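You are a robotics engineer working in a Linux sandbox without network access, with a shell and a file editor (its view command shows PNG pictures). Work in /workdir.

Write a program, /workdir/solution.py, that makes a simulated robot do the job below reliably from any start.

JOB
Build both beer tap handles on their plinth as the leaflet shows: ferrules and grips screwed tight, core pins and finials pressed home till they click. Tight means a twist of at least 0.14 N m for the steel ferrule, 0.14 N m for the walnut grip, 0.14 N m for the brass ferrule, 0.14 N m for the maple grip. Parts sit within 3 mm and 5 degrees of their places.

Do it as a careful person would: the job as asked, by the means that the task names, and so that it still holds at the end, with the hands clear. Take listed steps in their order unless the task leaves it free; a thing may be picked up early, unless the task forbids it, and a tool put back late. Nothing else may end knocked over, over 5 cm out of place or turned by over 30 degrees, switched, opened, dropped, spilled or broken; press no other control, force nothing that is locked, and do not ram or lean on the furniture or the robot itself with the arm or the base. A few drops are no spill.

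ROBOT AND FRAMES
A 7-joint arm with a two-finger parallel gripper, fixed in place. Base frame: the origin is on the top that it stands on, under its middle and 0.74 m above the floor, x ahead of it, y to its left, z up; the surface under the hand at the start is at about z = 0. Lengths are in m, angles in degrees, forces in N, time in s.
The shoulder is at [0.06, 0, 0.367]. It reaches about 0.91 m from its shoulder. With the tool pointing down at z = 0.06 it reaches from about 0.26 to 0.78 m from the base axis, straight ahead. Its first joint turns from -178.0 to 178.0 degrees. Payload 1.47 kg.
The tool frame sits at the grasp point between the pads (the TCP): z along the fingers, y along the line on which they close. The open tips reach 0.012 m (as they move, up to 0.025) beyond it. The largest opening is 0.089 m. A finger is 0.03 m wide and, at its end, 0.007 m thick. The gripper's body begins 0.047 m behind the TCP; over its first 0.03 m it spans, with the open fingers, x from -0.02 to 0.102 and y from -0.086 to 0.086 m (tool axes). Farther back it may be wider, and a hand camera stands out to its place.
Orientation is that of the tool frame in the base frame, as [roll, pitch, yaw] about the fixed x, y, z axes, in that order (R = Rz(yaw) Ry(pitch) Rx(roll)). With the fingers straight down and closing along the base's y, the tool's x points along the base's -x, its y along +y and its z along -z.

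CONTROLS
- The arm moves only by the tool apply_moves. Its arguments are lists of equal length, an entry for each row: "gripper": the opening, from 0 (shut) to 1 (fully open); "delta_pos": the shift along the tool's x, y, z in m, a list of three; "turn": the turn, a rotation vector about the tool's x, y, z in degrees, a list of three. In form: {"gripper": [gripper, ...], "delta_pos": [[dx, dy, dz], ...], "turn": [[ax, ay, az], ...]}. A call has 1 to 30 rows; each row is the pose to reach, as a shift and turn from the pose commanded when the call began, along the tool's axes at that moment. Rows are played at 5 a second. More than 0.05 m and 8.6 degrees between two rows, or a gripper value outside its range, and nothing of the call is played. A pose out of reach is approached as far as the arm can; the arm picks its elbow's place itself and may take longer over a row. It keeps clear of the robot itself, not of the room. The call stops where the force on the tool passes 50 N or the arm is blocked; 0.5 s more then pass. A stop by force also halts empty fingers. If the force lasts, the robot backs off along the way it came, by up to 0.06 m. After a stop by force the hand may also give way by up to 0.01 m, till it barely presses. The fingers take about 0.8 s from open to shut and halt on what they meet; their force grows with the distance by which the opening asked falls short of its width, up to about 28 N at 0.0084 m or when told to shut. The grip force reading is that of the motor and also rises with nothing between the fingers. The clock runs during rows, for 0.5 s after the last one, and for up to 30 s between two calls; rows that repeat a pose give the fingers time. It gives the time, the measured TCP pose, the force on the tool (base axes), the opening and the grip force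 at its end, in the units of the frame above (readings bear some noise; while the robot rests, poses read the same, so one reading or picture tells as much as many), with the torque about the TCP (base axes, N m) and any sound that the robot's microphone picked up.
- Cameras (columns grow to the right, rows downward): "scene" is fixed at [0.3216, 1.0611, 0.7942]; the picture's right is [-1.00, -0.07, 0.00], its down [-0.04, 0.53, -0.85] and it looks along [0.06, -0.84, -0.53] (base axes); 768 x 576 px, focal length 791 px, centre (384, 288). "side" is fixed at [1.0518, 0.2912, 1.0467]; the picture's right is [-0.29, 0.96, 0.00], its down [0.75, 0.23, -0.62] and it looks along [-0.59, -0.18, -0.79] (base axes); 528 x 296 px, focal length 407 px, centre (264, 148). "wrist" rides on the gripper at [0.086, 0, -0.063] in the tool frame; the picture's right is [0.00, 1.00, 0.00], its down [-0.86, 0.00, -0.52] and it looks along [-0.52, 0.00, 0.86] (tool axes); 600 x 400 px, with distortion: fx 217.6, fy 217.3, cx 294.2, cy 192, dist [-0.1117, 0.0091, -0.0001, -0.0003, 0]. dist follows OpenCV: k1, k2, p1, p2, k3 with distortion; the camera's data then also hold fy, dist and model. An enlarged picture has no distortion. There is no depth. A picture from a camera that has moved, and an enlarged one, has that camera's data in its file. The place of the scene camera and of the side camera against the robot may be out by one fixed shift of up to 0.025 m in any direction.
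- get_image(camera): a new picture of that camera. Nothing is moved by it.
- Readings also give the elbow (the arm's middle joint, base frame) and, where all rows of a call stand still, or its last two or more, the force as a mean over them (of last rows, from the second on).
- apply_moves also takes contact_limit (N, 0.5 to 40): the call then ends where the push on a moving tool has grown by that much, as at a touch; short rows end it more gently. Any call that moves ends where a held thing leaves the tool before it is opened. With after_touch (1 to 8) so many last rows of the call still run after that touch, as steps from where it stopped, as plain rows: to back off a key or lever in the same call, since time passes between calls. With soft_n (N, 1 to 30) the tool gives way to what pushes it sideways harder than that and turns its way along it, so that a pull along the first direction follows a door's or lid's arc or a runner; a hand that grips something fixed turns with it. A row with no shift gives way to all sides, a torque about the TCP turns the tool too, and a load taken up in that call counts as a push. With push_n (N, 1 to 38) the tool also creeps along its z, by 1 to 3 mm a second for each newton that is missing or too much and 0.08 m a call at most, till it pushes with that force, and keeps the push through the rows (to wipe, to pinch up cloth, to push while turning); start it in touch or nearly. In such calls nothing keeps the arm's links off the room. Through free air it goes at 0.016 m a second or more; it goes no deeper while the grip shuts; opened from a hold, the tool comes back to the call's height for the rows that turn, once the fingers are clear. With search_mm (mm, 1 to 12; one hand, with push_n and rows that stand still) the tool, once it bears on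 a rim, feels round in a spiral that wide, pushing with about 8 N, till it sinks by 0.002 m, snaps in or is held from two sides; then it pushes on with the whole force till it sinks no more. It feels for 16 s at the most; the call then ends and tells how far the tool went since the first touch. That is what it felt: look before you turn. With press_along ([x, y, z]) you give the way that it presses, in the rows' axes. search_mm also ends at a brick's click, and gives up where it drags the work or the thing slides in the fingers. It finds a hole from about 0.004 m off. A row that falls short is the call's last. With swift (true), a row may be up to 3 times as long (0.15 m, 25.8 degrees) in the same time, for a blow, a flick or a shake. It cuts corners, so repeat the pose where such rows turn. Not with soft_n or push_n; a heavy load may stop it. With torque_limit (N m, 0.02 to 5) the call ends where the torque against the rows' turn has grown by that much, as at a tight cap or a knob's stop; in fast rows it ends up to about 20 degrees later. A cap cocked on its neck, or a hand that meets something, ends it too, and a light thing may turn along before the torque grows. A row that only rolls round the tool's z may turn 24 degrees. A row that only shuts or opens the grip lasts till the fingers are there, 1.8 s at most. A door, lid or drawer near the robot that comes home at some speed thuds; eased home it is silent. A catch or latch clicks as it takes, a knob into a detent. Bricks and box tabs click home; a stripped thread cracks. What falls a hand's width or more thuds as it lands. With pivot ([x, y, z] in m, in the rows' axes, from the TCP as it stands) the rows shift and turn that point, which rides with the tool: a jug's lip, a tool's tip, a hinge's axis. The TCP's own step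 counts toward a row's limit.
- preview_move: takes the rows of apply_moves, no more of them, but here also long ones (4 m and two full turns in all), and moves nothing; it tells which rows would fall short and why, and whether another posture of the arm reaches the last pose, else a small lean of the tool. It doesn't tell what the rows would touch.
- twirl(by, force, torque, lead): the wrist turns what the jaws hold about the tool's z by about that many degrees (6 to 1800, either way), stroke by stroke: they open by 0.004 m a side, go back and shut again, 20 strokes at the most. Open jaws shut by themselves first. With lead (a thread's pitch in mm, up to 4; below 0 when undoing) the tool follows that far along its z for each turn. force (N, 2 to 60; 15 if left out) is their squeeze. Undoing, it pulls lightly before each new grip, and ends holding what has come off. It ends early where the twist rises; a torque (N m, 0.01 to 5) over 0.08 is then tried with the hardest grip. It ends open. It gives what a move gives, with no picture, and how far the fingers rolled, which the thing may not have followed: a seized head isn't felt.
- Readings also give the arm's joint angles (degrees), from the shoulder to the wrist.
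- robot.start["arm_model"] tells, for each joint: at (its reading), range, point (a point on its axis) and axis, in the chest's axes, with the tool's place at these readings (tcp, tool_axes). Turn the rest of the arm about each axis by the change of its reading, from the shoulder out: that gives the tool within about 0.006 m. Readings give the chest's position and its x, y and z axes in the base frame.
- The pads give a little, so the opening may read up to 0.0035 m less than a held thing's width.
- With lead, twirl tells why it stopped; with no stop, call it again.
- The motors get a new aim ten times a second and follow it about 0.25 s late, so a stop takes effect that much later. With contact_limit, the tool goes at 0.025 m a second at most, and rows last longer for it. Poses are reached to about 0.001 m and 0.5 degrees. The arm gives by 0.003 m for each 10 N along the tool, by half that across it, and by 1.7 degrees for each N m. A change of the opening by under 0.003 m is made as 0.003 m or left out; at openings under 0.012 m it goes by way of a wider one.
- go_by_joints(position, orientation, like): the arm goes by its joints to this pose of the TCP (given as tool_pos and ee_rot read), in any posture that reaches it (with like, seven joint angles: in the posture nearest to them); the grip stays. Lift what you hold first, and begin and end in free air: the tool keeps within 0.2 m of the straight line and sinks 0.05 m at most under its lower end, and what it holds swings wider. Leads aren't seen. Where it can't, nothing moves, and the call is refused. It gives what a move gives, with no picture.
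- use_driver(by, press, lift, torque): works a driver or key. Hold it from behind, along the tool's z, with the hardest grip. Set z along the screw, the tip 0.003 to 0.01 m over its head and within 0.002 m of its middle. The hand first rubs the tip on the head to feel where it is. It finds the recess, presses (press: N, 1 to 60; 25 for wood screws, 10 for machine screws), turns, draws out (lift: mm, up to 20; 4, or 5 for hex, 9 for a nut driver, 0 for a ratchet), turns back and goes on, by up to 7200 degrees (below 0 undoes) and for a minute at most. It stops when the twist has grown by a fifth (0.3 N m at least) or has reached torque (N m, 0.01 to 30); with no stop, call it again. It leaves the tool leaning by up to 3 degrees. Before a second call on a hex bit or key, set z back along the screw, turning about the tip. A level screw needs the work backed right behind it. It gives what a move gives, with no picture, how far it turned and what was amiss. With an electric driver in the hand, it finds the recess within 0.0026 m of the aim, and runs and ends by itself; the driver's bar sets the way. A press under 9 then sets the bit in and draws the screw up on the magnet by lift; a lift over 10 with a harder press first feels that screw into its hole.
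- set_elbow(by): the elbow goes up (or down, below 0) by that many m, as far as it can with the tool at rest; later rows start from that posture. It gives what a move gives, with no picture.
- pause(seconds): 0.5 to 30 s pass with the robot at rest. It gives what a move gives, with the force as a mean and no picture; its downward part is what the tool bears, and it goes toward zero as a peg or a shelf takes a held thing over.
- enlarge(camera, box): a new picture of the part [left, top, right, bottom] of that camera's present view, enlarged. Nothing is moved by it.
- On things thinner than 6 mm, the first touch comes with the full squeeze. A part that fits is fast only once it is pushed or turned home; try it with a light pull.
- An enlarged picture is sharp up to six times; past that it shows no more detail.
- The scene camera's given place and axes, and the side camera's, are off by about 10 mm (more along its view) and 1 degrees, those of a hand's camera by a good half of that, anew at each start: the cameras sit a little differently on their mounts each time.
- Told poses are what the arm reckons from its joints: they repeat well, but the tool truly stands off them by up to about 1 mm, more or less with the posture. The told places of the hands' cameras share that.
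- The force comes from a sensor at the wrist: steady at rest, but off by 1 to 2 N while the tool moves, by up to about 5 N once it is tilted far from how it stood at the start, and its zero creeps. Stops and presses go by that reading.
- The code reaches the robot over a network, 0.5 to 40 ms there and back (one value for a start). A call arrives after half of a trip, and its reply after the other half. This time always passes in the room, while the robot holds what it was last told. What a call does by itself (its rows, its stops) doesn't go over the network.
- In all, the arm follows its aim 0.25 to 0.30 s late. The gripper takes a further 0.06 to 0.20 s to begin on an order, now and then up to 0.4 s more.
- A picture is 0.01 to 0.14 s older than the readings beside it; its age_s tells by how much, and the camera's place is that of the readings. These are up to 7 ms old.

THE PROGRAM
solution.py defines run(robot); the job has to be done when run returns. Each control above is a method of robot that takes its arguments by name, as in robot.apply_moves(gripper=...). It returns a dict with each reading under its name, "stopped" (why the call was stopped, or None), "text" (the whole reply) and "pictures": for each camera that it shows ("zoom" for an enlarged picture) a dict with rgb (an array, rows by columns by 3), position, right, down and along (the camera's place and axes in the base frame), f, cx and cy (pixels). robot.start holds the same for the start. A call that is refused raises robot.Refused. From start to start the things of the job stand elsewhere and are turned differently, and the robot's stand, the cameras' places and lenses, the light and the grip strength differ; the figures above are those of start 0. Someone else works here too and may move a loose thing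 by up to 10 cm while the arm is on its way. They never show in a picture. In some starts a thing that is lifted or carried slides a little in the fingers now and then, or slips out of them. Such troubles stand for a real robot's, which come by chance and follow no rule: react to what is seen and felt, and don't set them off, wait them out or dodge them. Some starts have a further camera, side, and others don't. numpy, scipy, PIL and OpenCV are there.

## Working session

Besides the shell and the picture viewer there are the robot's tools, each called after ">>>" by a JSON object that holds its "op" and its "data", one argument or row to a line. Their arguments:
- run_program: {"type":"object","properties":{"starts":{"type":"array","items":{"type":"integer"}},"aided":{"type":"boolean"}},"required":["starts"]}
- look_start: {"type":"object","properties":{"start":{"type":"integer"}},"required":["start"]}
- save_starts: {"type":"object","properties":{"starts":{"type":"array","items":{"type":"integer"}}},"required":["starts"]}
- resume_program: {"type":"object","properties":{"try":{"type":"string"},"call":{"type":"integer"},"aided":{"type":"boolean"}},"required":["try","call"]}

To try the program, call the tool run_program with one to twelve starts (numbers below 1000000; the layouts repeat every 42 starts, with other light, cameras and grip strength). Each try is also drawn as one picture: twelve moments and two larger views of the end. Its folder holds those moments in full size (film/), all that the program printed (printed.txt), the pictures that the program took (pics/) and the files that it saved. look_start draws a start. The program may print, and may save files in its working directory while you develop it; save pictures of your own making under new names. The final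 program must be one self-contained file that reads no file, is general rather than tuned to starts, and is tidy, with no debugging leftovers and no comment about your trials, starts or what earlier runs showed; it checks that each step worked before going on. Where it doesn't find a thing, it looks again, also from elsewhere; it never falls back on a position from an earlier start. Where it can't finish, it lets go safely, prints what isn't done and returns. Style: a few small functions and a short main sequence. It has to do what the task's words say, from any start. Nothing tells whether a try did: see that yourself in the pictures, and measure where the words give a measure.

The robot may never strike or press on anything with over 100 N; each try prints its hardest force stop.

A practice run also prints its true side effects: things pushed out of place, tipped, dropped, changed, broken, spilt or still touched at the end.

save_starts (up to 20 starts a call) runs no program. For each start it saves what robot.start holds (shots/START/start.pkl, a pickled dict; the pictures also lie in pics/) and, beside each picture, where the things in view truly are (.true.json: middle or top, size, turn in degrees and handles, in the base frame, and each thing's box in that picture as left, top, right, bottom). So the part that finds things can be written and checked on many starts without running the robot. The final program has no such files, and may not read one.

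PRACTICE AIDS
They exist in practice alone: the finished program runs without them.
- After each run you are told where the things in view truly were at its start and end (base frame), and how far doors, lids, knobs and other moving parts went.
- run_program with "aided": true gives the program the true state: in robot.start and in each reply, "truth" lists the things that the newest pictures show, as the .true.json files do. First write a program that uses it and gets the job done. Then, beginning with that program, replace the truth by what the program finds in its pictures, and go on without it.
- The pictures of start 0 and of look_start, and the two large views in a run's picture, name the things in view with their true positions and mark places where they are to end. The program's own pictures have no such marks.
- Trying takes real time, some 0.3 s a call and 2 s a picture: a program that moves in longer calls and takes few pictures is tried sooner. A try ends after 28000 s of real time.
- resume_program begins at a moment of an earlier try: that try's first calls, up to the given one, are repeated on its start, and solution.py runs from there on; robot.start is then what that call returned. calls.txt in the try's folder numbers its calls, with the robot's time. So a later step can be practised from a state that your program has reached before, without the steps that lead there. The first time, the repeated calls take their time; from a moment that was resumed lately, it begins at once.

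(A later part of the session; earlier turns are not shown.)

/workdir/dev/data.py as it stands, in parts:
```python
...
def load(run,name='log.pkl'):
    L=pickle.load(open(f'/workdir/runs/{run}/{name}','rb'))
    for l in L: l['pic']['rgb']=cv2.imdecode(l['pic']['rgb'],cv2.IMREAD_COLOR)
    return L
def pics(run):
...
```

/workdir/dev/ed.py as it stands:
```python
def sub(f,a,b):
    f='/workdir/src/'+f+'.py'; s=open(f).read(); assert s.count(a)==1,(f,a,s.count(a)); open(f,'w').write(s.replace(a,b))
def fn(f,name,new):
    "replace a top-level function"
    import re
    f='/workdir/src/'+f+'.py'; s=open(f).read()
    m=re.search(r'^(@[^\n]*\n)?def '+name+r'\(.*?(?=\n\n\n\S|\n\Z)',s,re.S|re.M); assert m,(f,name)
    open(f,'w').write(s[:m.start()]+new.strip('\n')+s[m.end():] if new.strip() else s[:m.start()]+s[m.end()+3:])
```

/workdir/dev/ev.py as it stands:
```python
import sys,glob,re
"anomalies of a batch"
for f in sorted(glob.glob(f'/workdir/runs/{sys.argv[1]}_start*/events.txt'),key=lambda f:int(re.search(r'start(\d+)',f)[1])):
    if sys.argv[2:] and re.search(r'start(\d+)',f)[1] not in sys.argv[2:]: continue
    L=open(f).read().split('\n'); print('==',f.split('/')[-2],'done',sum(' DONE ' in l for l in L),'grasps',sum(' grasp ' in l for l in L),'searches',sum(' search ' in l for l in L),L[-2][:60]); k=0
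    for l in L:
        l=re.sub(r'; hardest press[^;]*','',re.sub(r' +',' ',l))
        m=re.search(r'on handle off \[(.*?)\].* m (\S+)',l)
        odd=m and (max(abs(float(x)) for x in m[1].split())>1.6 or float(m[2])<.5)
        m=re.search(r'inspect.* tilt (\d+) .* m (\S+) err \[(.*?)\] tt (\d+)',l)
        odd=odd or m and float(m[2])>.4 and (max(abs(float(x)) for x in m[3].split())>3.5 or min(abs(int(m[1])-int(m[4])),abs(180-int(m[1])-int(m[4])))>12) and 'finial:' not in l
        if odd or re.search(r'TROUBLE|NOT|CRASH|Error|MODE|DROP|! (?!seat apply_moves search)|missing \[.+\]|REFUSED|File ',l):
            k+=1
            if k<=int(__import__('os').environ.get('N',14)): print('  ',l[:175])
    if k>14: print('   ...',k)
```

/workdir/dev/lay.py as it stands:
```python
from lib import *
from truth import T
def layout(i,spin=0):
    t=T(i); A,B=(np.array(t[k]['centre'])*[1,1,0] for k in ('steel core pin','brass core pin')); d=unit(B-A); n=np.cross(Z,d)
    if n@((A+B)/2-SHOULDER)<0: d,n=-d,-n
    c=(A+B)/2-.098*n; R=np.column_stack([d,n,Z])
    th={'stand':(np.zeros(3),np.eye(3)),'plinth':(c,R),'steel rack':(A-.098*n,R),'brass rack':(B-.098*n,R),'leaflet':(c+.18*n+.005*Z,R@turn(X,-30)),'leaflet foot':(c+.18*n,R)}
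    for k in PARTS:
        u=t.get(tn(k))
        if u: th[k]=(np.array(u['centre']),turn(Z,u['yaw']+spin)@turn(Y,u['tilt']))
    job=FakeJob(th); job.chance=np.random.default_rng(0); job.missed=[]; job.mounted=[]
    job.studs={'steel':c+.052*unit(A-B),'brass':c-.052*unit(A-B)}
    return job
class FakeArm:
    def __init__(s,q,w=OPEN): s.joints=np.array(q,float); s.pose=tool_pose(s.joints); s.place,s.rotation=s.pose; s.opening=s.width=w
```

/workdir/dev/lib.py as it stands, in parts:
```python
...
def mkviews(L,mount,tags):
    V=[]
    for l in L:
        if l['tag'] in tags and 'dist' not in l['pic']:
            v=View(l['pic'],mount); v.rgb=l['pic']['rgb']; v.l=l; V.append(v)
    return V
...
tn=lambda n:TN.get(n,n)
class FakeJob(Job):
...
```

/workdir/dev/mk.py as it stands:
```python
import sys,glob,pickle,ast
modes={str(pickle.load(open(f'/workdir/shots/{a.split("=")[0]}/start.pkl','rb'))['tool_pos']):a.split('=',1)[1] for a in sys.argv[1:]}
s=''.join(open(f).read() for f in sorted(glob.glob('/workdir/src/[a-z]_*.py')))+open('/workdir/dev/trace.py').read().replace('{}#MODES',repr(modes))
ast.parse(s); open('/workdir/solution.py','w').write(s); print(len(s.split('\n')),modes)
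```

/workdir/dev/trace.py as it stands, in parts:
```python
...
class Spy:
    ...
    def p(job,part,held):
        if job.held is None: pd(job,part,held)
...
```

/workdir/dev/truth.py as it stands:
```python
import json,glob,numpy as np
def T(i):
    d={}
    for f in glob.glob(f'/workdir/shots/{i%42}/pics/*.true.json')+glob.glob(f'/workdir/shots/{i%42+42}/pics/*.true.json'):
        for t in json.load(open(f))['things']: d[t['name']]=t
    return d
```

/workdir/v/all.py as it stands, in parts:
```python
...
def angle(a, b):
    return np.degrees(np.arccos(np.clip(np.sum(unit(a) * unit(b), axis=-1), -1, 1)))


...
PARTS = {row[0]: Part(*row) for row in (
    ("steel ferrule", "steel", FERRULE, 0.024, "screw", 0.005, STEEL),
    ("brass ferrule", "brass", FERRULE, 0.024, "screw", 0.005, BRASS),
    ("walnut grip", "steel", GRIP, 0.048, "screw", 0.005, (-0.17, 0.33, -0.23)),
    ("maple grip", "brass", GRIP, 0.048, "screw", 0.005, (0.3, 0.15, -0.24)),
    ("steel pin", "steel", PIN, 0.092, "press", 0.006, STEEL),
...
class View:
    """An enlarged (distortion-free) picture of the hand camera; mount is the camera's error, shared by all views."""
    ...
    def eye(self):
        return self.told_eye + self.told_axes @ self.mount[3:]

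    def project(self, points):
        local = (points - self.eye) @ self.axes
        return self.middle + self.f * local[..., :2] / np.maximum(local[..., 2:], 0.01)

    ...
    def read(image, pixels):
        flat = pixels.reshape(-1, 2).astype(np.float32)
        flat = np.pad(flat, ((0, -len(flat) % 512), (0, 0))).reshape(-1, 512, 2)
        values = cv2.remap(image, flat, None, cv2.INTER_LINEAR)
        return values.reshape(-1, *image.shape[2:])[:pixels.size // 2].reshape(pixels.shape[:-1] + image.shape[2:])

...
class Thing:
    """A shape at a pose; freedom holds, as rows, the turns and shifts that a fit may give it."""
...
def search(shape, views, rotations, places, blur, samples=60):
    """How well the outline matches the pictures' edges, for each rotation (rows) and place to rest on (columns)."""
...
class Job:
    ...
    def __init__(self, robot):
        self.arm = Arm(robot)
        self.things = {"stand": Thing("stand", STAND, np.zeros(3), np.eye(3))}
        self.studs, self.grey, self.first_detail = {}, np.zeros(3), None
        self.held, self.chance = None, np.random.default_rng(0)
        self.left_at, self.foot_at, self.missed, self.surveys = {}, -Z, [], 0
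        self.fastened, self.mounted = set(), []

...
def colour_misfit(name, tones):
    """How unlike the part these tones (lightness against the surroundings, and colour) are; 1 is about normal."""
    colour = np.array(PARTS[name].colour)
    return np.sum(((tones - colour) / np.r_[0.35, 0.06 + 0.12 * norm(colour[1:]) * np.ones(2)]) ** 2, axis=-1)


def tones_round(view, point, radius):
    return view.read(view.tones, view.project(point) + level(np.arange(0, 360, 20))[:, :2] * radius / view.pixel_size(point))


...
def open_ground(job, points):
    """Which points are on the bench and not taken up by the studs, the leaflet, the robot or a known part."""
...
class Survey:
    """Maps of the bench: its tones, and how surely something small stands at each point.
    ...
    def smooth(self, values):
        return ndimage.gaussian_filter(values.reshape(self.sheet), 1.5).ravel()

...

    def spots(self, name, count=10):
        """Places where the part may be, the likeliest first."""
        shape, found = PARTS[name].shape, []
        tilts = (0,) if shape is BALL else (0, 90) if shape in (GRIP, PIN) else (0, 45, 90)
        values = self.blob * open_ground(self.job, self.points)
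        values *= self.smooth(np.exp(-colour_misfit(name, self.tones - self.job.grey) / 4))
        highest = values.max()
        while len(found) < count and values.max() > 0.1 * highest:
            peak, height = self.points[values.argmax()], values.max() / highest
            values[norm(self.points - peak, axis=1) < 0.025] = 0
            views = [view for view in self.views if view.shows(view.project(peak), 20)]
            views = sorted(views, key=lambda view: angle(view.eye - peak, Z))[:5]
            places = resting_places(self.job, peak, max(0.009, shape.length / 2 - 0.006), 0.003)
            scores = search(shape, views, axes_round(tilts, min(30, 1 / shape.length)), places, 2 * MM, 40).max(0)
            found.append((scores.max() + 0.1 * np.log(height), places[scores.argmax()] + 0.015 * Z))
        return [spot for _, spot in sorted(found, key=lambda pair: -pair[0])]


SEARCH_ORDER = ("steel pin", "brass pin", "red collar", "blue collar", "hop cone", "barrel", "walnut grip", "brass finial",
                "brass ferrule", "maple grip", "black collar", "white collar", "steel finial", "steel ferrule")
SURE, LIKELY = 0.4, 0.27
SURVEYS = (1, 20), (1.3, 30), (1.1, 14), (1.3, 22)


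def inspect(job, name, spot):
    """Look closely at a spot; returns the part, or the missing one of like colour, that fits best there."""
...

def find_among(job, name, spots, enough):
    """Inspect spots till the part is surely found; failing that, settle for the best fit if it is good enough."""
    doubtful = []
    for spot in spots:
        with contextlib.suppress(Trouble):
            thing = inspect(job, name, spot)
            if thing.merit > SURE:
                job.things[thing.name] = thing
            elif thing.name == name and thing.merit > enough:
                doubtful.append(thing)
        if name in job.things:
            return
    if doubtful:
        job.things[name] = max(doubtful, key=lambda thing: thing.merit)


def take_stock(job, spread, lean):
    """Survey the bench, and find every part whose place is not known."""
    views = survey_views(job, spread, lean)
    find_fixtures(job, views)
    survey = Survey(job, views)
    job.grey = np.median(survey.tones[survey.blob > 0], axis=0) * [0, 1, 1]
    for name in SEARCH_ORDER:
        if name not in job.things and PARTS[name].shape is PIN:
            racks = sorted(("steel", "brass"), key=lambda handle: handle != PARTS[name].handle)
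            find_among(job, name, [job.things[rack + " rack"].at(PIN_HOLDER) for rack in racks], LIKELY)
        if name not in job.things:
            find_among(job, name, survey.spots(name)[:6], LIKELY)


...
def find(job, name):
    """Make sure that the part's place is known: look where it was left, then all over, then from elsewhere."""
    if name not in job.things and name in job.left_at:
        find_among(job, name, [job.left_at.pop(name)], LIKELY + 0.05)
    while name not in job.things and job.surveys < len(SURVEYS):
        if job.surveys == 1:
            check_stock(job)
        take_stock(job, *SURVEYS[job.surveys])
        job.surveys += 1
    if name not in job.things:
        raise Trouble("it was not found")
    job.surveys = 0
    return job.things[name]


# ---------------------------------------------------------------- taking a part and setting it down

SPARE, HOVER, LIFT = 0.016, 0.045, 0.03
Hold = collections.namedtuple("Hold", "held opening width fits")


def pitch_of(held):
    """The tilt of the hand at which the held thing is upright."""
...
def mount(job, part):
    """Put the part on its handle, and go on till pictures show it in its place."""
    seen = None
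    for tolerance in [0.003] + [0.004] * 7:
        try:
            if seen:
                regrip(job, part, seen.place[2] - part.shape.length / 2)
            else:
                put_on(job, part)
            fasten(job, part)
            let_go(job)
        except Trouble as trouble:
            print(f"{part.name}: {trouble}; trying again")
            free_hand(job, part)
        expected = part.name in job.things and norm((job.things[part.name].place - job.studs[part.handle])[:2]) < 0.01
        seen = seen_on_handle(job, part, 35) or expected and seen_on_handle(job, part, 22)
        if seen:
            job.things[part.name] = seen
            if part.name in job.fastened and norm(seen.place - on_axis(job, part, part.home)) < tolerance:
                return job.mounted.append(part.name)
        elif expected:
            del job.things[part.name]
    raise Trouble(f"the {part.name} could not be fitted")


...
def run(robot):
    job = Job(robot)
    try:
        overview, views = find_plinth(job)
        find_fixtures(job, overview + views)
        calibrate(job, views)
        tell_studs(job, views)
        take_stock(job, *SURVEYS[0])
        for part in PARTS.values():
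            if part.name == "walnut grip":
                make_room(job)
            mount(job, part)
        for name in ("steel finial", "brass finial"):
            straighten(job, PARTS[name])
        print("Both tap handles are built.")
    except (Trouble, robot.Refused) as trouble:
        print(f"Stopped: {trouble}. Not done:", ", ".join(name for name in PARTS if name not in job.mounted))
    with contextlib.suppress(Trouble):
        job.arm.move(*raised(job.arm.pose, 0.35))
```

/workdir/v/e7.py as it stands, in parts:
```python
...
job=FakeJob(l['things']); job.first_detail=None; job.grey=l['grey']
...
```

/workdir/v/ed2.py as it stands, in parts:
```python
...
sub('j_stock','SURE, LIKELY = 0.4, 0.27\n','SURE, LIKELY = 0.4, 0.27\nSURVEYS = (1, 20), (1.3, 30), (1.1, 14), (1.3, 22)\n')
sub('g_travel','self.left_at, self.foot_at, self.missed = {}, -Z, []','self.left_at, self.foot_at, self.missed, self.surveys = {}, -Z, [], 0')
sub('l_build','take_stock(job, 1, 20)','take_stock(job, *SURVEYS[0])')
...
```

View /workdir/v/a.png

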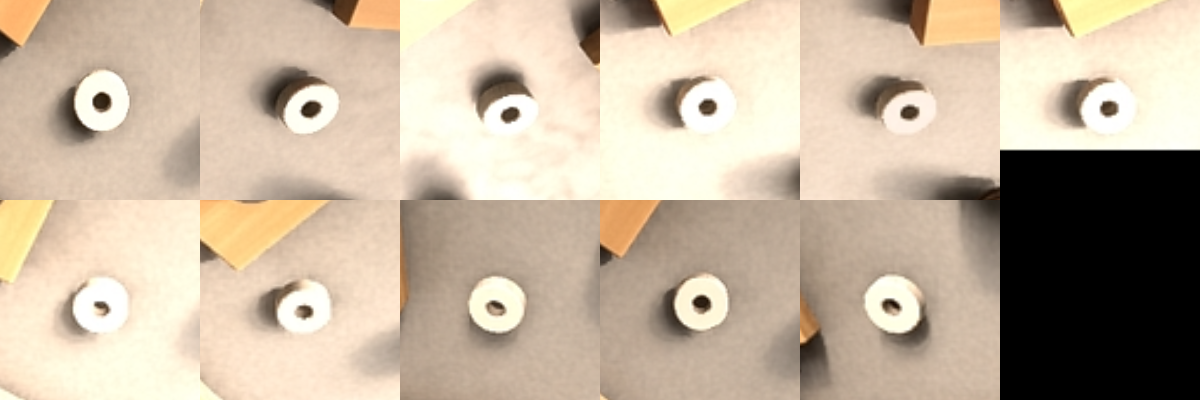

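View /workdir/v/b.png

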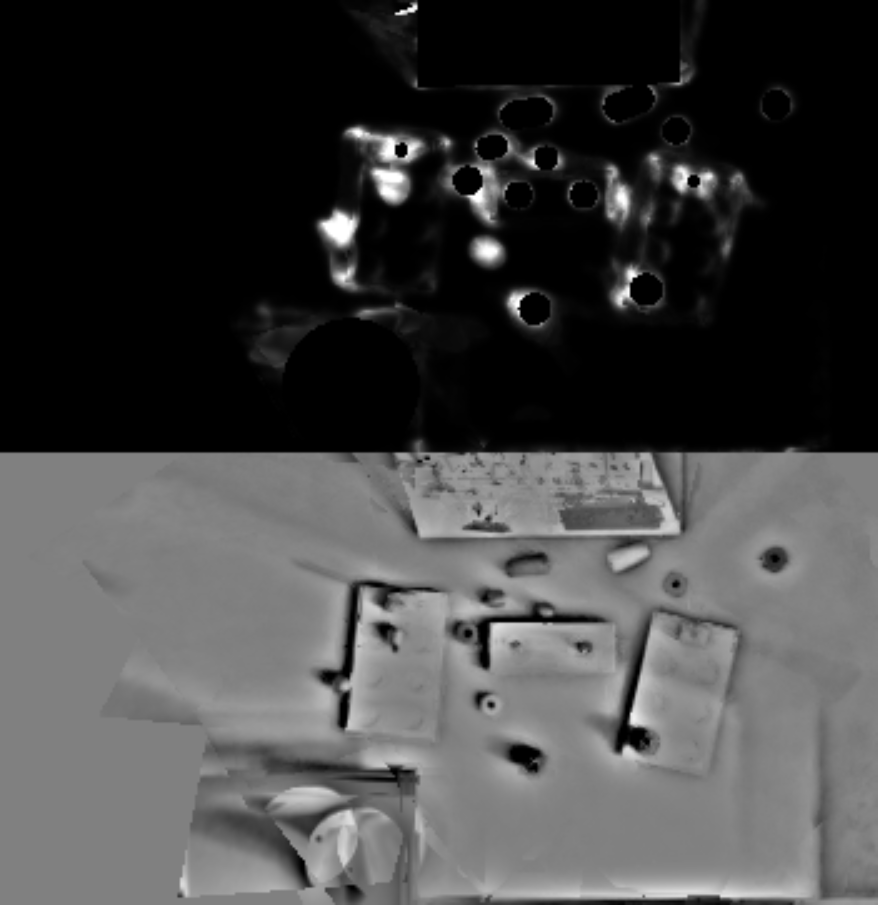

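```bash
cd /workdir && cat >> v/e7.py <<'E'
print('grey',job.grey)
name='white collar'
col=sv.smooth(np.exp(-colour_misfit(name, sv.tones - job.grey) / 4)); values=sv.blob*open_ground(job,sv.points)*col
for k in range(16):
    j=values.argmax(); print(sv.points[j].round(3),values[j].round(4),sv.blob[j].round(3),col[j].round(2),(sv.tones[j]-job.grey).round(2)); values[norm(sv.points-sv.points[j],axis=1)<.025]=0
E
python3 v/e7.py | tail -18
```

```text
 [ 0.13  -0.038  0.015]]
grey [ 0.      0.1052 -0.1171]
[0.245 0.011 0.   ] 0.0533 0.105 0.51 [ 0.28 -0.06  0.05]
[ 0.601 -0.081  0.   ] 0.0528 0.094 0.56 [-0.05  0.05 -0.05]
[ 0.297 -0.437  0.   ] 0.0503 0.085 0.59 [-0.04  0.04 -0.04]
[ 0.305 -0.197  0.   ] 0.0429 0.096 0.45 [-0.05  0.02  0.01]
[ 0.133 -0.433  0.   ] 0.0403 0.065 0.62 [ 0.15 -0.02 -0.06]
[0.173 0.011 0.   ] 0.0402 0.077 0.52 [-0.15  0.02 -0.03]
[ 0.329 -0.077  0.014] 0.035 0.09 0.39 [ 0.19 -0.05  0.03]
[ 0.121 -0.029  0.   ] 0.0335 0.044 0.76 [ 0.25  0.   -0.01]
[ 0.485 -0.525  0.   ] 0.0324 0.053 0.61 [-0.13  0.02 -0.06]
[ 0.389 -0.153  0.   ] 0.0322 0.063 0.51 [ 0.19  0.07 -0.14]
[0.277 0.019 0.   ] 0.032 0.069 0.46 [ 0.04 -0.    0.01]
[ 0.261 -0.005  0.014] 0.0314 0.067 0.47 [ 0.27  0.05 -0.14]
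[ 0.385 -0.253  0.   ] 0.031 0.058 0.53 [ 0.19  0.01 -0.02]
[ 0.117 -0.269  0.   ] 0.0308 0.071 0.44 [-0.    0.01 -0.02]
[ 0.265 -0.225  0.   ] 0.0305 0.048 0.64 [ 0.06  0.03 -0.1 ]
[ 0.409 -0.009  0.   ] 0.0304 0.086 0.35 [-0.4   0.01 -0.01]
```

```bash
cd /workdir && cat > v/e8.py <<'E'
import re,glob,numpy as np,sys
R=[]
for f in sorted(sum((glob.glob(f'runs/{p}_start*/events.txt') for p in sys.argv[1:]),[])):
    for l in open(f):
        m=re.search(r'(\d+) inspect (.*?): (.*?) at \[(.*?)\] tilt (\d+) sc (\S+) m (\S+) err \[(.*?)\] tt (\d+)',l)
        if m: R.append((f[5:16],int(m[1]),m[2],m[3],float(m[7]),np.linalg.norm(np.array(m[8].split(),float)),int(m[5]),int(m[9])))
T=[r for r in R if r[5]<15]; F=[r for r in R if r[5]>=15]
print(len(T),len(F)); print('true, low merit'); [print('  ',r) for r in sorted(T,key=lambda r:r[4])[:22]]
print('false, high merit'); [print('  ',r) for r in sorted(F,key=lambda r:-r[4])[:25]]
E
python3 v/e8.py '02[3-9]' | sed 's/np.float64//; s/\(\.[0-9]\)[0-9]\{5,\}/\1/'
```

```text
842 351
true, low merit
   ('026_start30', 301, 'brass ferrule', 'brass ferrule', 0.0, (1.5), 0, 0)
   ('026_start30', 546, 'brass ferrule', 'brass ferrule', 0.0, (1.6), 0, 0)
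   ('026_start30', 620, 'brass ferrule', 'brass ferrule', 0.0, (1.7), 0, 0)
   ('024_start13', 432, 'hop cone', 'hop cone', 0.16, (3.6), 88, 96)
   ('023_start15', 59, 'steel pin', 'steel pin', 0.19, (10.9), 0, 0)
   ('024_start6/', 1018, 'brass pin', 'brass pin', 0.21, (2.1), 89, 90)
   ('028_start23', 509, 'hop cone', 'hop cone', 0.21, (5.8), 0, 95)
   ('024_start6/', 528, 'brass pin', 'brass pin', 0.22, (2.0), 90, 90)
   ('024_start6/', 802, 'brass pin', 'brass pin', 0.22, (2.1), 91, 90)
   ('024_start6/', 1012, 'brass pin', 'brass pin', 0.22, (2.8), 90, 90)
   ('024_start6/', 1221, 'brass pin', 'brass pin', 0.22, (2.0), 90, 90)
   ('024_start6/', 1439, 'brass pin', 'brass pin', 0.22, (2.4), 91, 90)
   ('024_start13', 308, 'brass ferrule', 'brass ferrule', 0.23, (1.0), 95, 108)
   ('024_start14', 437, 'brass pin', 'brass pin', 0.24, (3.0), 93, 90)
   ('024_start6/', 595, 'brass pin', 'brass pin', 0.24, (2.3), 92, 90)
   ('024_start6/', 808, 'brass pin', 'brass pin', 0.24, (2.1), 88, 90)
   ('023_start9/', 276, 'steel ferrule', 'steel ferrule', 0.25, (11.9), 0, 90)
   ('028_start23', 354, 'hop cone', 'hop cone', 0.25, (2.1), 43, 95)
   ('024_start6/', 1445, 'brass pin', 'brass pin', 0.27, (3.8), 93, 90)
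   ('028_start23', 521, 'hop cone', 'hop cone', 0.29, (2.2), 97, 95)
   ('023_start6/', 150, 'steel ferrule', 'steel ferrule', 0.3, (1.5), 90, 90)
   ('024_start13', 484, 'hop cone', 'hop cone', 0.3, (2.0), 96, 96)
false, high merit
   ('026_start6/', 634, 'steel pin', 'steel pin', 0.42, (137.7), 90, 1)
   ('029_start2/', 146, 'steel ferrule', 'steel ferrule', 0.36, (202.4), 93, 90)
   ('023_start9/', 1316, 'brass ferrule', 'brass ferrule', 0.33, (693.9), 42, 90)
   ('028_start10', 136, 'steel ferrule', 'steel ferrule', 0.3, (191.4), 113, 90)
   ('029_start22', 150, 'white collar', 'white collar', 0.28, (402.7), 65, 0)
   ('029_start22', 138, 'white collar', 'white collar', 0.27, (228.2), 69, 0)
   ('029_start10', 136, 'steel ferrule', 'steel ferrule', 0.26, (192.8), 111, 90)
   ('023_start9/', 150, 'steel ferrule', 'steel ferrule', 0.25, (195.2), 108, 90)
   ('029_start2/', 140, 'steel ferrule', 'steel ferrule', 0.25, (150.4), 67, 90)
   ('029_start1/', 140, 'steel ferrule', 'steel ferrule', 0.23, (414.8), 71, 142)
   ('023_start6/', 176, 'steel ferrule', 'steel ferrule', 0.22, (94.7), 45, 90)
   ('023_start9/', 144, 'steel ferrule', 'steel ferrule', 0.22, (266.8), 71, 90)
   ('024_start9/', 147, 'steel ferrule', 'steel ferrule', 0.22, (266.8), 71, 90)
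   ('026_start30', 646, 'brass ferrule', 'brass ferrule', 0.22, (130.9), 23, 0)
   ('026_start6/', 754, 'steel pin', 'steel pin', 0.22, (251.9), 90, 1)
   ('026_start6/', 539, 'steel pin', 'steel pin', 0.21, (73.7), 0, 1)
   ('026_start6/', 840, 'steel pin', 'steel pin', 0.21, (251.6), 90, 1)
   ('023_start15', 89, 'steel pin', 'steel pin', 0.2, (109.5), 90, 0)
   ('023_start15', 83, 'steel pin', 'steel pin', 0.19, (453.4), 89, 0)
   ('026_start28', 146, 'steel ferrule', 'steel ferrule', 0.19, (115.9), 25, 90)
   ('029_start32', 142, 'steel ferrule', 'steel ferrule', 0.19, (388.1), 90, 90)
   ('024_start13', 167, 'steel ferrule', 'steel ferrule', 0.18, (238.8), 45, 90)
   ('024_start27', 136, 'steel ferrule', 'steel ferrule', 0.18, (291.8), 63, 90)
   ('024_start13', 158, 'steel ferrule', 'steel ferrule', 0.16, (181.4), 116, 90)
   ('023_start15', 77, 'steel pin', 'steel pin', 0.14, (99.2), 90, 0)
```

```bash
cd /workdir && cat > v/e9.py <<'E'
import sys; sys.path.insert(0,'dev')
from lay import *
from multiprocessing import Pool
import re
def one(run):
    S=[]; l=None
    with open(f'runs/{run}/pics.pkl','rb') as f:
        while l is None:
            r=pickle.load(f)
            if r['tag']=='survey_views': r['pic']['rgb']=cv2.imdecode(r['pic']['rgb'],1); S.append(r)
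            elif S: l=r
    job=FakeJob({k:v for k,v in l['things'].items() if k not in PARTS}); job.first_detail=None
    sv=Survey(job,mkviews(S,l['mount'].copy(),['survey_views'])); t=T(int(run.split('start')[1]))
    sv.views=None; sv.job=None
    pickle.dump((dict(l['things']),sv.points,sv.sheet,sv.tones,sv.blob,l['grey']),open(f'v/sv_{run}.pkl','wb'))
if __name__=='__main__':
    R=sorted(os.path.basename(os.path.dirname(f)) for f in glob.glob('runs/02[3-9]_start*/pics.pkl'))
    R=[r for r in R if r[:3] not in('025',) and not os.path.exists(f'v/sv_{r}.pkl')]
    R=list({r.split('_')[1]:r for r in R}.values()); print(R)
    with Pool(2) as p: p.map(one,R,1)
E
cat dev/data.py | tail -15; export OMP_NUM_THREADS=1 OPENBLAS_NUM_THREADS=1; time python3 v/e9.py
```

```text
import pickle,cv2,numpy as np,glob
def load(run,name='log.pkl'):
    L=pickle.load(open(f'/workdir/runs/{run}/{name}','rb'))
    for l in L: l['pic']['rgb']=cv2.imdecode(l['pic']['rgb'],cv2.IMREAD_COLOR)
    return L
def pics(run):
    L=[]
    with open(f'/workdir/runs/{run}/pics.pkl','rb') as f:
        while True:
            try: l=pickle.load(f)
            except EOFError: break
            l['pic']['rgb']=cv2.imdecode(l['pic']['rgb'],cv2.IMREAD_COLOR); L.append(l)
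    return L
['024_start0', '024_start13', '026_start14', '023_start15', '026_start6', '023_start7', '024_start9', '028_start23', '024_start27', '026_start21', '026_start28', '028_start30', '026_start5', '029_start10', '028_start12', '028_start17', '028_start33', '028_start35', '029_start1', '029_start18', '029_start2', '029_start22', '029_start3', '029_start32']
real	0m27.437s
user	0m50.063s
sys	0m1.824s
```

```bash
cd /workdir && cat > v/e10.py <<'E'
import sys; sys.path.insert(0,'dev')
from lay import *
D={f[5:-4]:pickle.load(open(f,'rb')) for f in sorted(glob.glob('v/sv_*.pkl'))}
def ranks(weight,show=False):
    out=[]
    for run,(things,P,sheet,tones,blob,grey) in D.items():
        t=T(int(run.split('start')[1])); job=FakeJob({k:v for k,v in things.items() if k not in PARTS}); sm=lambda v:ndimage.gaussian_filter(v.reshape(sheet),1.5).ravel()
        for name in SEARCH_ORDER:
            u=t.get(tn(name))
            if not u: continue
            c=np.array(u['centre'])
            if 'pin' not in name:
                v=weight(name,tones,grey,blob,sm)*open_ground(job,P); k=0
                while k<40:
                    j=v.argmax()
                    if norm((P[j]-c)[:2])<.013+PARTS[name].shape.length/2: break
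                    v[norm(P-P[j],axis=1)<.025]=0; k+=1
                out.append((k,run,name))
            job.things[name]=Thing(name,PARTS[name].shape,c,np.eye(3))
    out.sort(reverse=True); print([ (k,r[9:],n) for k,r,n in out[:9]], 'mean',np.mean([o[0] for o in out]).round(2))
for soft in (4,8,16,32):
    print(soft); ranks(lambda n,t,g,b,sm:b*sm(np.exp(-colour_misfit(n,t-g)/soft)))
for p in (1.5,2):
    print('blob^',p); ranks(lambda n,t,g,b,sm:b**p*sm(np.exp(-colour_misfit(n,t-g)/8)))
print('half grey'); ranks(lambda n,t,g,b,sm:b*sm(np.exp(-np.minimum(colour_misfit(n,t-g),colour_misfit(n,t-g/2))/8)))
print([D[r][5].round(2)[1:].tolist() for r in D])
E
time python3 v/e10.py
```

```text
4
[(29, '22', 'white collar'), (8, '32', 'maple grip'), (7, '22', 'steel ferrule'), (7, '17', 'white collar'), (6, '3', 'maple grip'), (6, '23', 'maple grip'), (4, '18', 'steel finial'), (4, '10', 'steel finial'), (4, '35', 'steel finial')] mean 0.57
8
[(15, '22', 'white collar'), (10, '32', 'maple grip'), (9, '3', 'maple grip'), (7, '23', 'maple grip'), (6, '22', 'steel ferrule'), (6, '2', 'maple grip'), (5, '17', 'white collar'), (4, '22', 'maple grip'), (4, '10', 'white collar')] mean 0.66
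16
[(11, '22', 'white collar'), (11, '2', 'maple grip'), (8, '32', 'maple grip'), (8, '30', 'maple grip'), (6, '3', 'maple grip'), (6, '22', 'maple grip'), (6, '5', 'maple grip'), (5, '22', 'steel ferrule'), (5, '18', 'maple grip')] mean 0.89
32
[(15, '2', 'maple grip'), (12, '30', 'maple grip'), (10, '18', 'maple grip'), (9, '22', 'maple grip'), (8, '22', 'white collar'), (8, '5', 'maple grip'), (8, '14', 'walnut grip'), (7, '32', 'walnut grip'), (7, '23', 'maple grip')] mean 1.24
blob^ 1.5
[(12, '22', 'white collar'), (8, '32', 'maple grip'), (8, '3', 'maple grip'), (7, '2', 'maple grip'), (6, '22', 'maple grip'), (6, '30', 'maple grip'), (5, '22', 'steel ferrule'), (5, '10', 'white collar'), (5, '23', 'maple grip')] mean 0.77
blob^ 2
[(11, '22', 'white collar'), (11, '2', 'maple grip'), (9, '30', 'maple grip'), (7, '32', 'maple grip'), (6, '3', 'maple grip'), (6, '22', 'maple grip'), (5, '18', 'maple grip'), (5, '10', 'white collar'), (5, '10', 'black collar')] mean 0.89
half grey
[(10, '23', 'maple grip'), (9, '32', 'maple grip'), (9, '3', 'maple grip'), (6, '2', 'maple grip'), (5, '22', 'white collar'), (5, '22', 'steel ferrule'), (4, '22', 'maple grip'), (4, '10', 'white collar'), (4, '10', 'steel finial')] mean 0.65
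[[0.02, -0.03], [-0.02, 0.04], [-0.01, 0.03], [0.03, -0.09], [0.03, -0.02], [0.01, -0.04], [0.05, -0.06], [0.02, -0.02], [-0.02, 0.01], [-0.01, 0.01], [0.01, -0.03], [-0.01, 0.03], [0.03, -0.05], [0.03, -0.07], [0.01, -0.01], [-0.02, -0.0], [0.01, -0.01], [0.01, 0.0], [0.0, -0.03], [0.03, -0.02], [0.05, -0.1], [0.11, -0.12], [0.03, -0.08], [0.02, -0.05]]
real	1m58.842s
user	1m31.089s
sys	0m27.860s
```

```bash
cd /workdir && cat > v/e11.py <<'E'
import sys; sys.path.insert(0,'dev')
from lay import *
from multiprocessing import Pool
def one(run):
    A=[]
    with open(f'runs/{run}/pics.pkl','rb') as f:
        while True:
            r=pickle.load(f)
            if r['tag']=='inspect': r['pic']['rgb']=cv2.imdecode(r['pic']['rgb'],1); A.append(r)
            elif A: break
    out={}
    for l in A:
        v=None
        for n,(p,R) in r['things'].items():
            if n in PARTS and 'pin' not in n:
                loc=(p-l['pic']['position']); 
                if angle(loc,np.array(l['pic']['along']))>8: continue
                v=v or View(l['pic'],l['mount']); sh=PARTS[n].shape
                inner,outer=(np.median(tones_round(v,p,rad),axis=0) for rad in (min(.008,sh.radius/2+.001),.03))
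                out.setdefault(n,[]).append(inner-[outer[0],0,0])
    return run,A[-1]['grey'],{n:np.median(v,0) for n,v in out.items()}
if __name__=='__main__':
    with Pool(2) as p: D=p.map(one,[f[5:-4] for f in sorted(glob.glob('v/sv_*.pkl'))],1)
    pickle.dump(D,open('v/col.pkl','wb'))
    for k in (0,.25,.5,.75,1):
        M=[(colour_misfit(n,t-k*g).round(1),run[9:],n) for run,g,d in D for n,t in d.items()]
        print(k,np.mean([m[0] for m in M]).round(2),[(float(a),b,c) for a,b,c in sorted(M)[::-1][:7]])
    for n in PARTS:
        X=np.array([d[n]-.5*g for run,g,d in D if n in d])
        if len(X): print(n,len(X),np.median(X,0).round(2),X.std(0).round(2),PARTS[n].colour)
E
export OMP_NUM_THREADS=1 OPENBLAS_NUM_THREADS=1; time python3 v/e11.py
```

```text
0 14.82 [(51.3, '3', 'brass finial'), (30.8, '6', 'red collar'), (30.8, '30', 'red collar'), (30.8, '22', 'red collar'), (30.8, '21', 'red collar'), (30.8, '18', 'red collar'), (30.8, '17', 'red collar')]
0.25 15.04 [(51.8, '3', 'brass finial'), (32.7, '22', 'red collar'), (31.4, '18', 'red collar'), (31.4, '17', 'red collar'), (31.2, '21', 'red collar'), (31.0, '6', 'red collar'), (31.0, '30', 'red collar')]
0.5 15.33 [(52.4, '3', 'brass finial'), (34.6, '22', 'red collar'), (33.0, '2', 'brass finial'), (32.4, '13', 'brass ferrule'), (32.0, '17', 'red collar'), (31.9, '18', 'red collar'), (31.8, '23', 'brass finial')]
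0.75 15.66 [(53.0, '3', 'brass finial'), (36.7, '22', 'red collar'), (35.0, '2', 'brass finial'), (34.0, '13', 'brass ferrule'), (33.2, '23', 'brass finial'), (32.8, '14', 'brass ferrule'), (32.5, '17', 'red collar')]
1 16.04 [(53.7, '3', 'brass finial'), (38.8, '22', 'red collar'), (37.0, '2', 'brass finial'), (35.7, '13', 'brass ferrule'), (34.6, '23', 'brass finial'), (34.0, '14', 'brass ferrule'), (33.1, '17', 'red collar')]
steel ferrule 1 [ 0.    0.01 -0.02] [0. 0. 0.] (-0.05, 0.01, -0.01)
brass ferrule 11 [ 0.   -0.01  0.01] [0.04 0.05 0.19] (-0.3, 0.26, -0.85)
walnut grip 16 [ 0.   -0.01  0.01] [0.03 0.11 0.09] (-0.17, 0.33, -0.23)
maple grip 10 [ 0.    0.   -0.01] [0.4  0.06 0.1 ] (0.3, 0.15, -0.24)
red collar 10 [ 0.   -0.01  0.01] [0.06 0.11 0.02] (-0.45, 0.92, -0.06)
black collar 8 [ 0.   -0.    0.02] [0.41 0.01 0.01] (-0.75, 0.02, 0.02)
barrel 18 [ 0.   -0.01  0.01] [0.19 0.09 0.1 ] (-0.15, 0.31, -0.39)
hop cone 14 [ 0.   -0.01  0.01] [0.14 0.06 0.17] (-0.25, -0.32, -0.66)
white collar 15 [ 0.   -0.01  0.01] [0.   0.01 0.02] (0.4, 0.03, -0.04)
blue collar 17 [ 0.   -0.01  0.03] [0.04 0.06 0.1 ] (-0.3, -0.34, 0.49)
steel finial 13 [ 0.   -0.01  0.01] [0.1  0.01 0.02] (-0.05, 0.01, -0.01)
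brass finial 12 [ 0.   -0.01  0.  ] [0.58 0.06 0.22] (-0.3, 0.26, -0.85)
real	0m12.580s
user	0m19.488s
sys	0m4.016s
```

```bash
cd /workdir && python3 - <<'E'
s=open('v/e11.py').read()
s=s.replace("""                loc=(p-l['pic']['position']); 
                if angle(loc,np.array(l['pic']['along']))>8: continue
                v=v or View(l['pic'],l['mount']); sh=PARTS[n].shape
""","""                v=v or View(l['pic'],l['mount']); sh=PARTS[n].shape
                if norm(v.project(p)-v.size/2)>.25*v.size[1]: continue
""")
open('v/e11.py','w').write(s)
E
export OMP_NUM_THREADS=1 OPENBLAS_NUM_THREADS=1; time python3 v/e11.py
```

```text
0 1.11 [(10.8, '22', 'black collar'), (8.2, '22', 'steel finial'), (7.4, '22', 'blue collar'), (7.0, '28', 'barrel'), (6.0, '22', 'white collar'), (5.4, '3', 'white collar'), (4.8, '2', 'black collar')]
0.25 0.89 [(7.2, '22', 'black collar'), (6.9, '28', 'barrel'), (5.9, '22', 'blue collar'), (5.3, '22', 'steel finial'), (4.1, '3', 'white collar'), (3.9, '22', 'white collar'), (3.6, '27', 'steel finial')]
0.5 0.73 [(6.8, '28', 'barrel'), (4.5, '22', 'blue collar'), (4.3, '22', 'black collar'), (3.3, '27', 'steel finial'), (3.3, '22', 'steel finial'), (2.9, '3', 'white collar'), (2.8, '3', 'walnut grip')]
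0.75 0.62 [(6.7, '28', 'barrel'), (3.4, '22', 'blue collar'), (3.0, '27', 'steel finial'), (2.8, '17', 'white collar'), (2.4, '23', 'brass finial'), (2.3, '32', 'blue collar'), (2.3, '3', 'walnut grip')]
1 0.56 [(6.7, '28', 'barrel'), (3.5, '17', 'white collar'), (2.8, '27', 'steel finial'), (2.6, '3', 'maple grip'), (2.3, '22', 'blue collar'), (2.1, '32', 'blue collar'), (2.1, '28', 'brass finial')]
steel ferrule 1 [-0.01  0.02 -0.03] [0. 0. 0.] (-0.05, 0.01, -0.01)
brass ferrule 24 [-0.32  0.28 -0.95] [0.2  0.02 0.04] (-0.3, 0.26, -0.85)
walnut grip 24 [-0.09  0.34 -0.24] [0.17 0.03 0.05] (-0.17, 0.33, -0.23)
maple grip 24 [ 0.36  0.15 -0.26] [0.14 0.04 0.04] (0.3, 0.15, -0.24)
red collar 24 [-0.53  0.96 -0.09] [0.13 0.08 0.03] (-0.45, 0.92, -0.06)
black collar 24 [-0.67  0.03  0.  ] [0.16 0.02 0.03] (-0.75, 0.02, 0.02)
barrel 24 [-0.17  0.32 -0.42] [0.24 0.03 0.06] (-0.15, 0.31, -0.39)
hop cone 24 [-0.23 -0.29 -0.68] [0.19 0.02 0.06] (-0.25, -0.32, -0.66)
white collar 24 [ 0.41  0.04 -0.05] [0.17 0.03 0.04] (0.4, 0.03, -0.04)
blue collar 24 [-0.28 -0.32  0.48] [0.11 0.07 0.06] (-0.3, -0.34, 0.49)
steel finial 24 [-0.1   0.03 -0.04] [0.24 0.02 0.02] (-0.05, 0.01, -0.01)
brass finial 24 [-0.42  0.28 -0.97] [0.21 0.02 0.04] (-0.3, 0.26, -0.85)
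real	0m32.467s
user	0m49.905s
sys	0m11.906s
```

```bash
cd /workdir && python3 - <<'E'
s=open('v/e10.py').read()
s=s[:s.index('for soft in')]+'''
for sh,soft in ((.3,4),(.3,6),(0,4),(.5,5)):
    print(sh,soft); ranks(lambda n,t,g,b,sm:b*sm(np.exp(-np.minimum(colour_misfit(n,t-g),colour_misfit(n,t-g*sh))/soft)))
'''
open('v/e10.py','w').write(s)
E
export OMP_NUM_THREADS=1 OPENBLAS_NUM_THREADS=1; time python3 v/e10.py
```

```text
0.3 4
[(8, '32', 'maple grip'), (8, '3', 'maple grip'), (6, '22', 'steel ferrule'), (5, '23', 'maple grip'), (4, '18', 'steel finial'), (4, '10', 'white collar'), (4, '10', 'steel finial'), (4, '35', 'steel finial'), (4, '30', 'maple grip')] mean 0.5
0.3 6
[(10, '3', 'maple grip'), (9, '32', 'maple grip'), (8, '23', 'maple grip'), (5, '22', 'steel ferrule'), (5, '2', 'maple grip'), (4, '22', 'maple grip'), (4, '18', 'steel finial'), (4, '10', 'white collar'), (4, '10', 'steel finial')] mean 0.58
0 4
[(9, '32', 'maple grip'), (8, '3', 'maple grip'), (7, '22', 'steel ferrule'), (6, '23', 'maple grip'), (5, '22', 'maple grip'), (4, '18', 'steel finial'), (4, '10', 'white collar'), (4, '10', 'steel finial'), (4, '35', 'steel finial')] mean 0.52
0.5 5
[(8, '32', 'maple grip'), (8, '3', 'maple grip'), (7, '23', 'maple grip'), (5, '22', 'white collar'), (4, '18', 'steel finial'), (4, '10', 'white collar'), (4, '10', 'steel finial'), (4, '35', 'steel finial'), (4, '30', 'maple grip')] mean 0.54
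real	1m5.550s
user	0m49.909s
sys	0m15.611s
```

```bash
cd /workdir && cat > v/ed4.py <<'E'
import sys; sys.path.insert(0,'dev')
from ed import *
sub('i_parts','''    def spots(self, name, count=10):
        """Places where the part may be, the likeliest first."""''','''    def spots(self, name, count):
        """Places where the part may be, the likeliest first. Glare bleaches most of the light's cast out of a colour."""''')
sub('i_parts','''        values = self.blob * open_ground(self.job, self.points)
        values *= self.smooth(np.exp(-colour_misfit(name, self.tones - self.job.grey) / 4))
''','''        misfit = np.minimum(*(colour_misfit(name, self.tones - share * self.job.grey) for share in (1, 0.3)))
        values = self.blob * open_ground(self.job, self.points) * self.smooth(np.exp(-misfit / 4))
''')
sub('i_parts','while len(found) < count and values','while len(found) < 2 * count + 2 and values')
sub('i_parts','key=lambda pair: -pair[0])]','key=lambda pair: -pair[0])[:count]]')
sub('j_stock','SURVEYS = (1, 20), (1.3, 30), (1.1, 14), (1.3, 22)\n','SURVEYS = (1, 20, 6, SURE), (1.3, 30, 8, LIKELY), (1.1, 14, 10, LIKELY), (1.3, 22, 12, LIKELY)\n')
fn('j_stock','find_among','''
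def find_among(job, name, spots, enough):
    """Inspect spots till the part is surely found, or else settle for a fit that is good enough and not tried before."""
    doubtful = []
    for spot in spots:
        with contextlib.suppress(Trouble):
            thing = inspect(job, name, spot)
            if thing.merit > SURE:
                job.things[thing.name] = thing
            thing.merit -= 0.05 * sum(norm(thing.place - place) < 0.01 for place in job.guesses)
            if thing.name == name and thing.merit > enough:
                doubtful.append(thing)
        if name in job.things:
            return
    if doubtful:
        job.things[name] = max(doubtful, key=lambda thing: thing.merit)
        job.guesses.append(job.things[name].place)
''')
sub('j_stock','def take_stock(job, spread, lean):','def take_stock(job, spread, lean, count, enough):')
sub('j_stock','for rack in racks], LIKELY)','for rack in racks], enough)')
sub('j_stock','survey.spots(name)[:6], LIKELY)','survey.spots(name, count), enough)')
sub('j_stock','''    job.surveys = 0
    return job.things[name]
''','''    job.surveys = 0
    return job.things[name]


def find_all(job):
    """Find the parts before building; one that stays hidden is looked for again when its turn comes."""
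    for name in SEARCH_ORDER:
        with contextlib.suppress(Trouble):
            find(job, name)
        job.surveys = 0
''')
sub('l_build','take_stock(job, *SURVEYS[0])','find_all(job)')
sub('g_travel','self.left_at, self.foot_at, self.missed, self.surveys = {}, -Z, [], 0','self.left_at, self.foot_at, self.missed, self.guesses, self.surveys = {}, -Z, [], [], 0')
sub('l_build','''        elif expected:
            del job.things[part.name]
''','''        elif part.name in job.things:
            job.left_at[part.name] = np.minimum(job.things.pop(part.name).place, [9, 9, 0.025])
''')
E
python3 v/ed4.py; python3 dev/mk.py; N=30 python3 dev/ev.py 029 1 32; sed -n '/grasp steel ferrule/,+14p' runs/029_start22/log.txt | head -16 | cut -c1-230
```

```text
1778 {}
== 029_start1 done 14 grasps 23 searches 5 975 END mem 385 cpu 334 t 1877.2
   156 ! set_down go_by_joints stopped: the held thing left the tool
   156 TROUBLE in enter it slipped
   156 TROUBLE in set_down it slipped
   164 NOT seen on handle
   246 ! take apply_moves stopped in row 6: the held thing left the tool
   246 TROUBLE in take it slipped
   254 NOT seen on handle
   404 ! set_down go_by_joints stopped: the held thing left the tool
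   404 TROUBLE in enter it slipped
   404 TROUBLE in set_down it slipped
   412 NOT seen on handle
   681 on handle off [-0.8 1.4 2.3] brass pin at [341.5 -88.7 143.3] tilt 0 sc 0.56 m 0.70 err [-0.5 1.3 0.3] tt 2
   944 on handle off [0.7 0.9 2.1] brass finial at [343. -89.1 194.1] tilt 0 sc 0.77 m 0.75 err [1. 0.9 1.1] tt 1
   974 MODE straightened steel finial off [0.3 0.9 1.1]
   974 MODE straightened brass finial off [0.7 0.9 2.1]
   ... 15
== 029_start32 done 14 grasps 22 searches 5 852 END mem 376 cpu 192 t 1575.3
   297 NOT still there walnut grip
   388 ! set_down go_by_joints stopped: the held thing left the tool
   388 TROUBLE in enter it slipped
   388 TROUBLE in set_down it slipped
   396 NOT seen on handle
   591 NOT still there red collar
   836 MODE straightened steel finial off [0.2 0.7 0.4]
   851 MODE straightened brass finial off [0.7 0.8 0.4]
## grasp steel ferrule cost 3.5 fits 0 pitch 75 w 26+16 tilt -14 side 0 roll -164 in hand [ 4.  0. 21.]
165 enlarge take/still_there
166 take/close_on mv1   t 246.3 [0.3056, -0.0711, 0.0921] [-179.9, 14.7, -179.4] F [0.4, -0.2, 0.4] Tz -0.02 q [-51, 2, 22, 180, -23, -17, 172] w 0.042 | 
167 take/close_on mv15 {'contact_limit': 4}  t 249.8 [0.3169, -0.0711, 0.0486] [-180.0, 14.6, -179.3] F [0.7, -0.1, 0.4] Tz -0.01 q [-38, 22, 16, 175, 0, -30, 156] w 0.042 | 
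168 take/close_on mv1   t 250.9 [0.317, -0.0706, 0.0486] [179.7, 14.3, -178.9] F [1.3, -0.2, 0.8] Tz -0.02 q [-38, 22, 16, 175, 0, -29, 156] w 0.026 | 
169 take mv6   t 252.4 [0.3126, -0.0705, 0.0952] [-180.0, 14.5, -179.3] F [0.7, 0.0, -0.5] Tz -0.02 q [-55, 2, 25, 179, -27, -15, 176] w 0.026 | out of reach, approached as far as the arm can: row 5 (row 5: joint 4, 7 at its end (
##   ! take apply_moves  out of reach, approached as far as the arm can: row 5 (row 5: joint 4, 7 at its end (1 is at the shoulder); short by 0.006 m and 0.0 degrees)
170 set_down mv5   t 254.4 [0.3128, -0.0706, 0.0951] [179.9, 14.5, -179.4] F [0.5, 0.3, -0.7] Tz -0.04 q [-55, 2, 25, 179, -27, -15, 176] w 0.026 | out of reach, approached as far as the arm can: row 1 (row 1: joint 4, 7 at its en
##   ! set_down apply_moves  out of reach, approached as far as the arm can: row 1 (row 1: joint 4, 7 at its end (1 is at the shoulder); short by 0.033 m and 0.0 degrees)
171 set_down go_by_joints  [48, 19, 0, 115, -30, 99, 156] t 257.8 [0.3698, 0.1494, 0.2606] [-179.6, -59.8, -97.4] F [-1.0, -0.7, -0.1] Tz 0.1 q [47, 19, 0, 115, -30, 99, 156] w 0.026 | 
173 set_down mv5   t 259.5 [0.3688, 0.1485, 0.0619] [179.8, -60.2, -96.9] F [-0.9, -1.3, -0.3] Tz 0.07 q [47, 46, -1, 111, -31, 79, 166] w 0.026 | 
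174 set_down mv18 {'contact_limit': 3}  t 263.6 [0.3699, 0.1489, 0.0266] [179.8, -60.3, -96.9] F [-1.3, -1.0, -0.3] Tz 0.13 q [47, 52, -1, 108, -31, 77, 167] w 0.026 | 
175 set_down/let_go mv1   t 264.7 [0.3699, 0.1489, 0.0266] [179.8, -60.3, -96.9] F [-1.1, -1.0, 0.4] Tz 0.11 q [47, 52, -1, 108, -31, 77, 167] w 0.0424 | 
176 set_down/let_go mv4   t 266.0 [0.3698, 0.1482, 0.0863] [179.7, -60.2, -96.9] F [-1.0, -1.0, 0.4] Tz 0.09 q [48, 42, -1, 113, -31, 81, 164] w 0.0424 | 
## set down [0.3674 0.129  0.0201] tool [179.7, -60.2, -96.9]
## grasp steel ferrule cost 0.4 fits 1 pitch 0 w 26+16 tilt 0 side 0 roll 1 in hand [ 0.  0. 11.]
```

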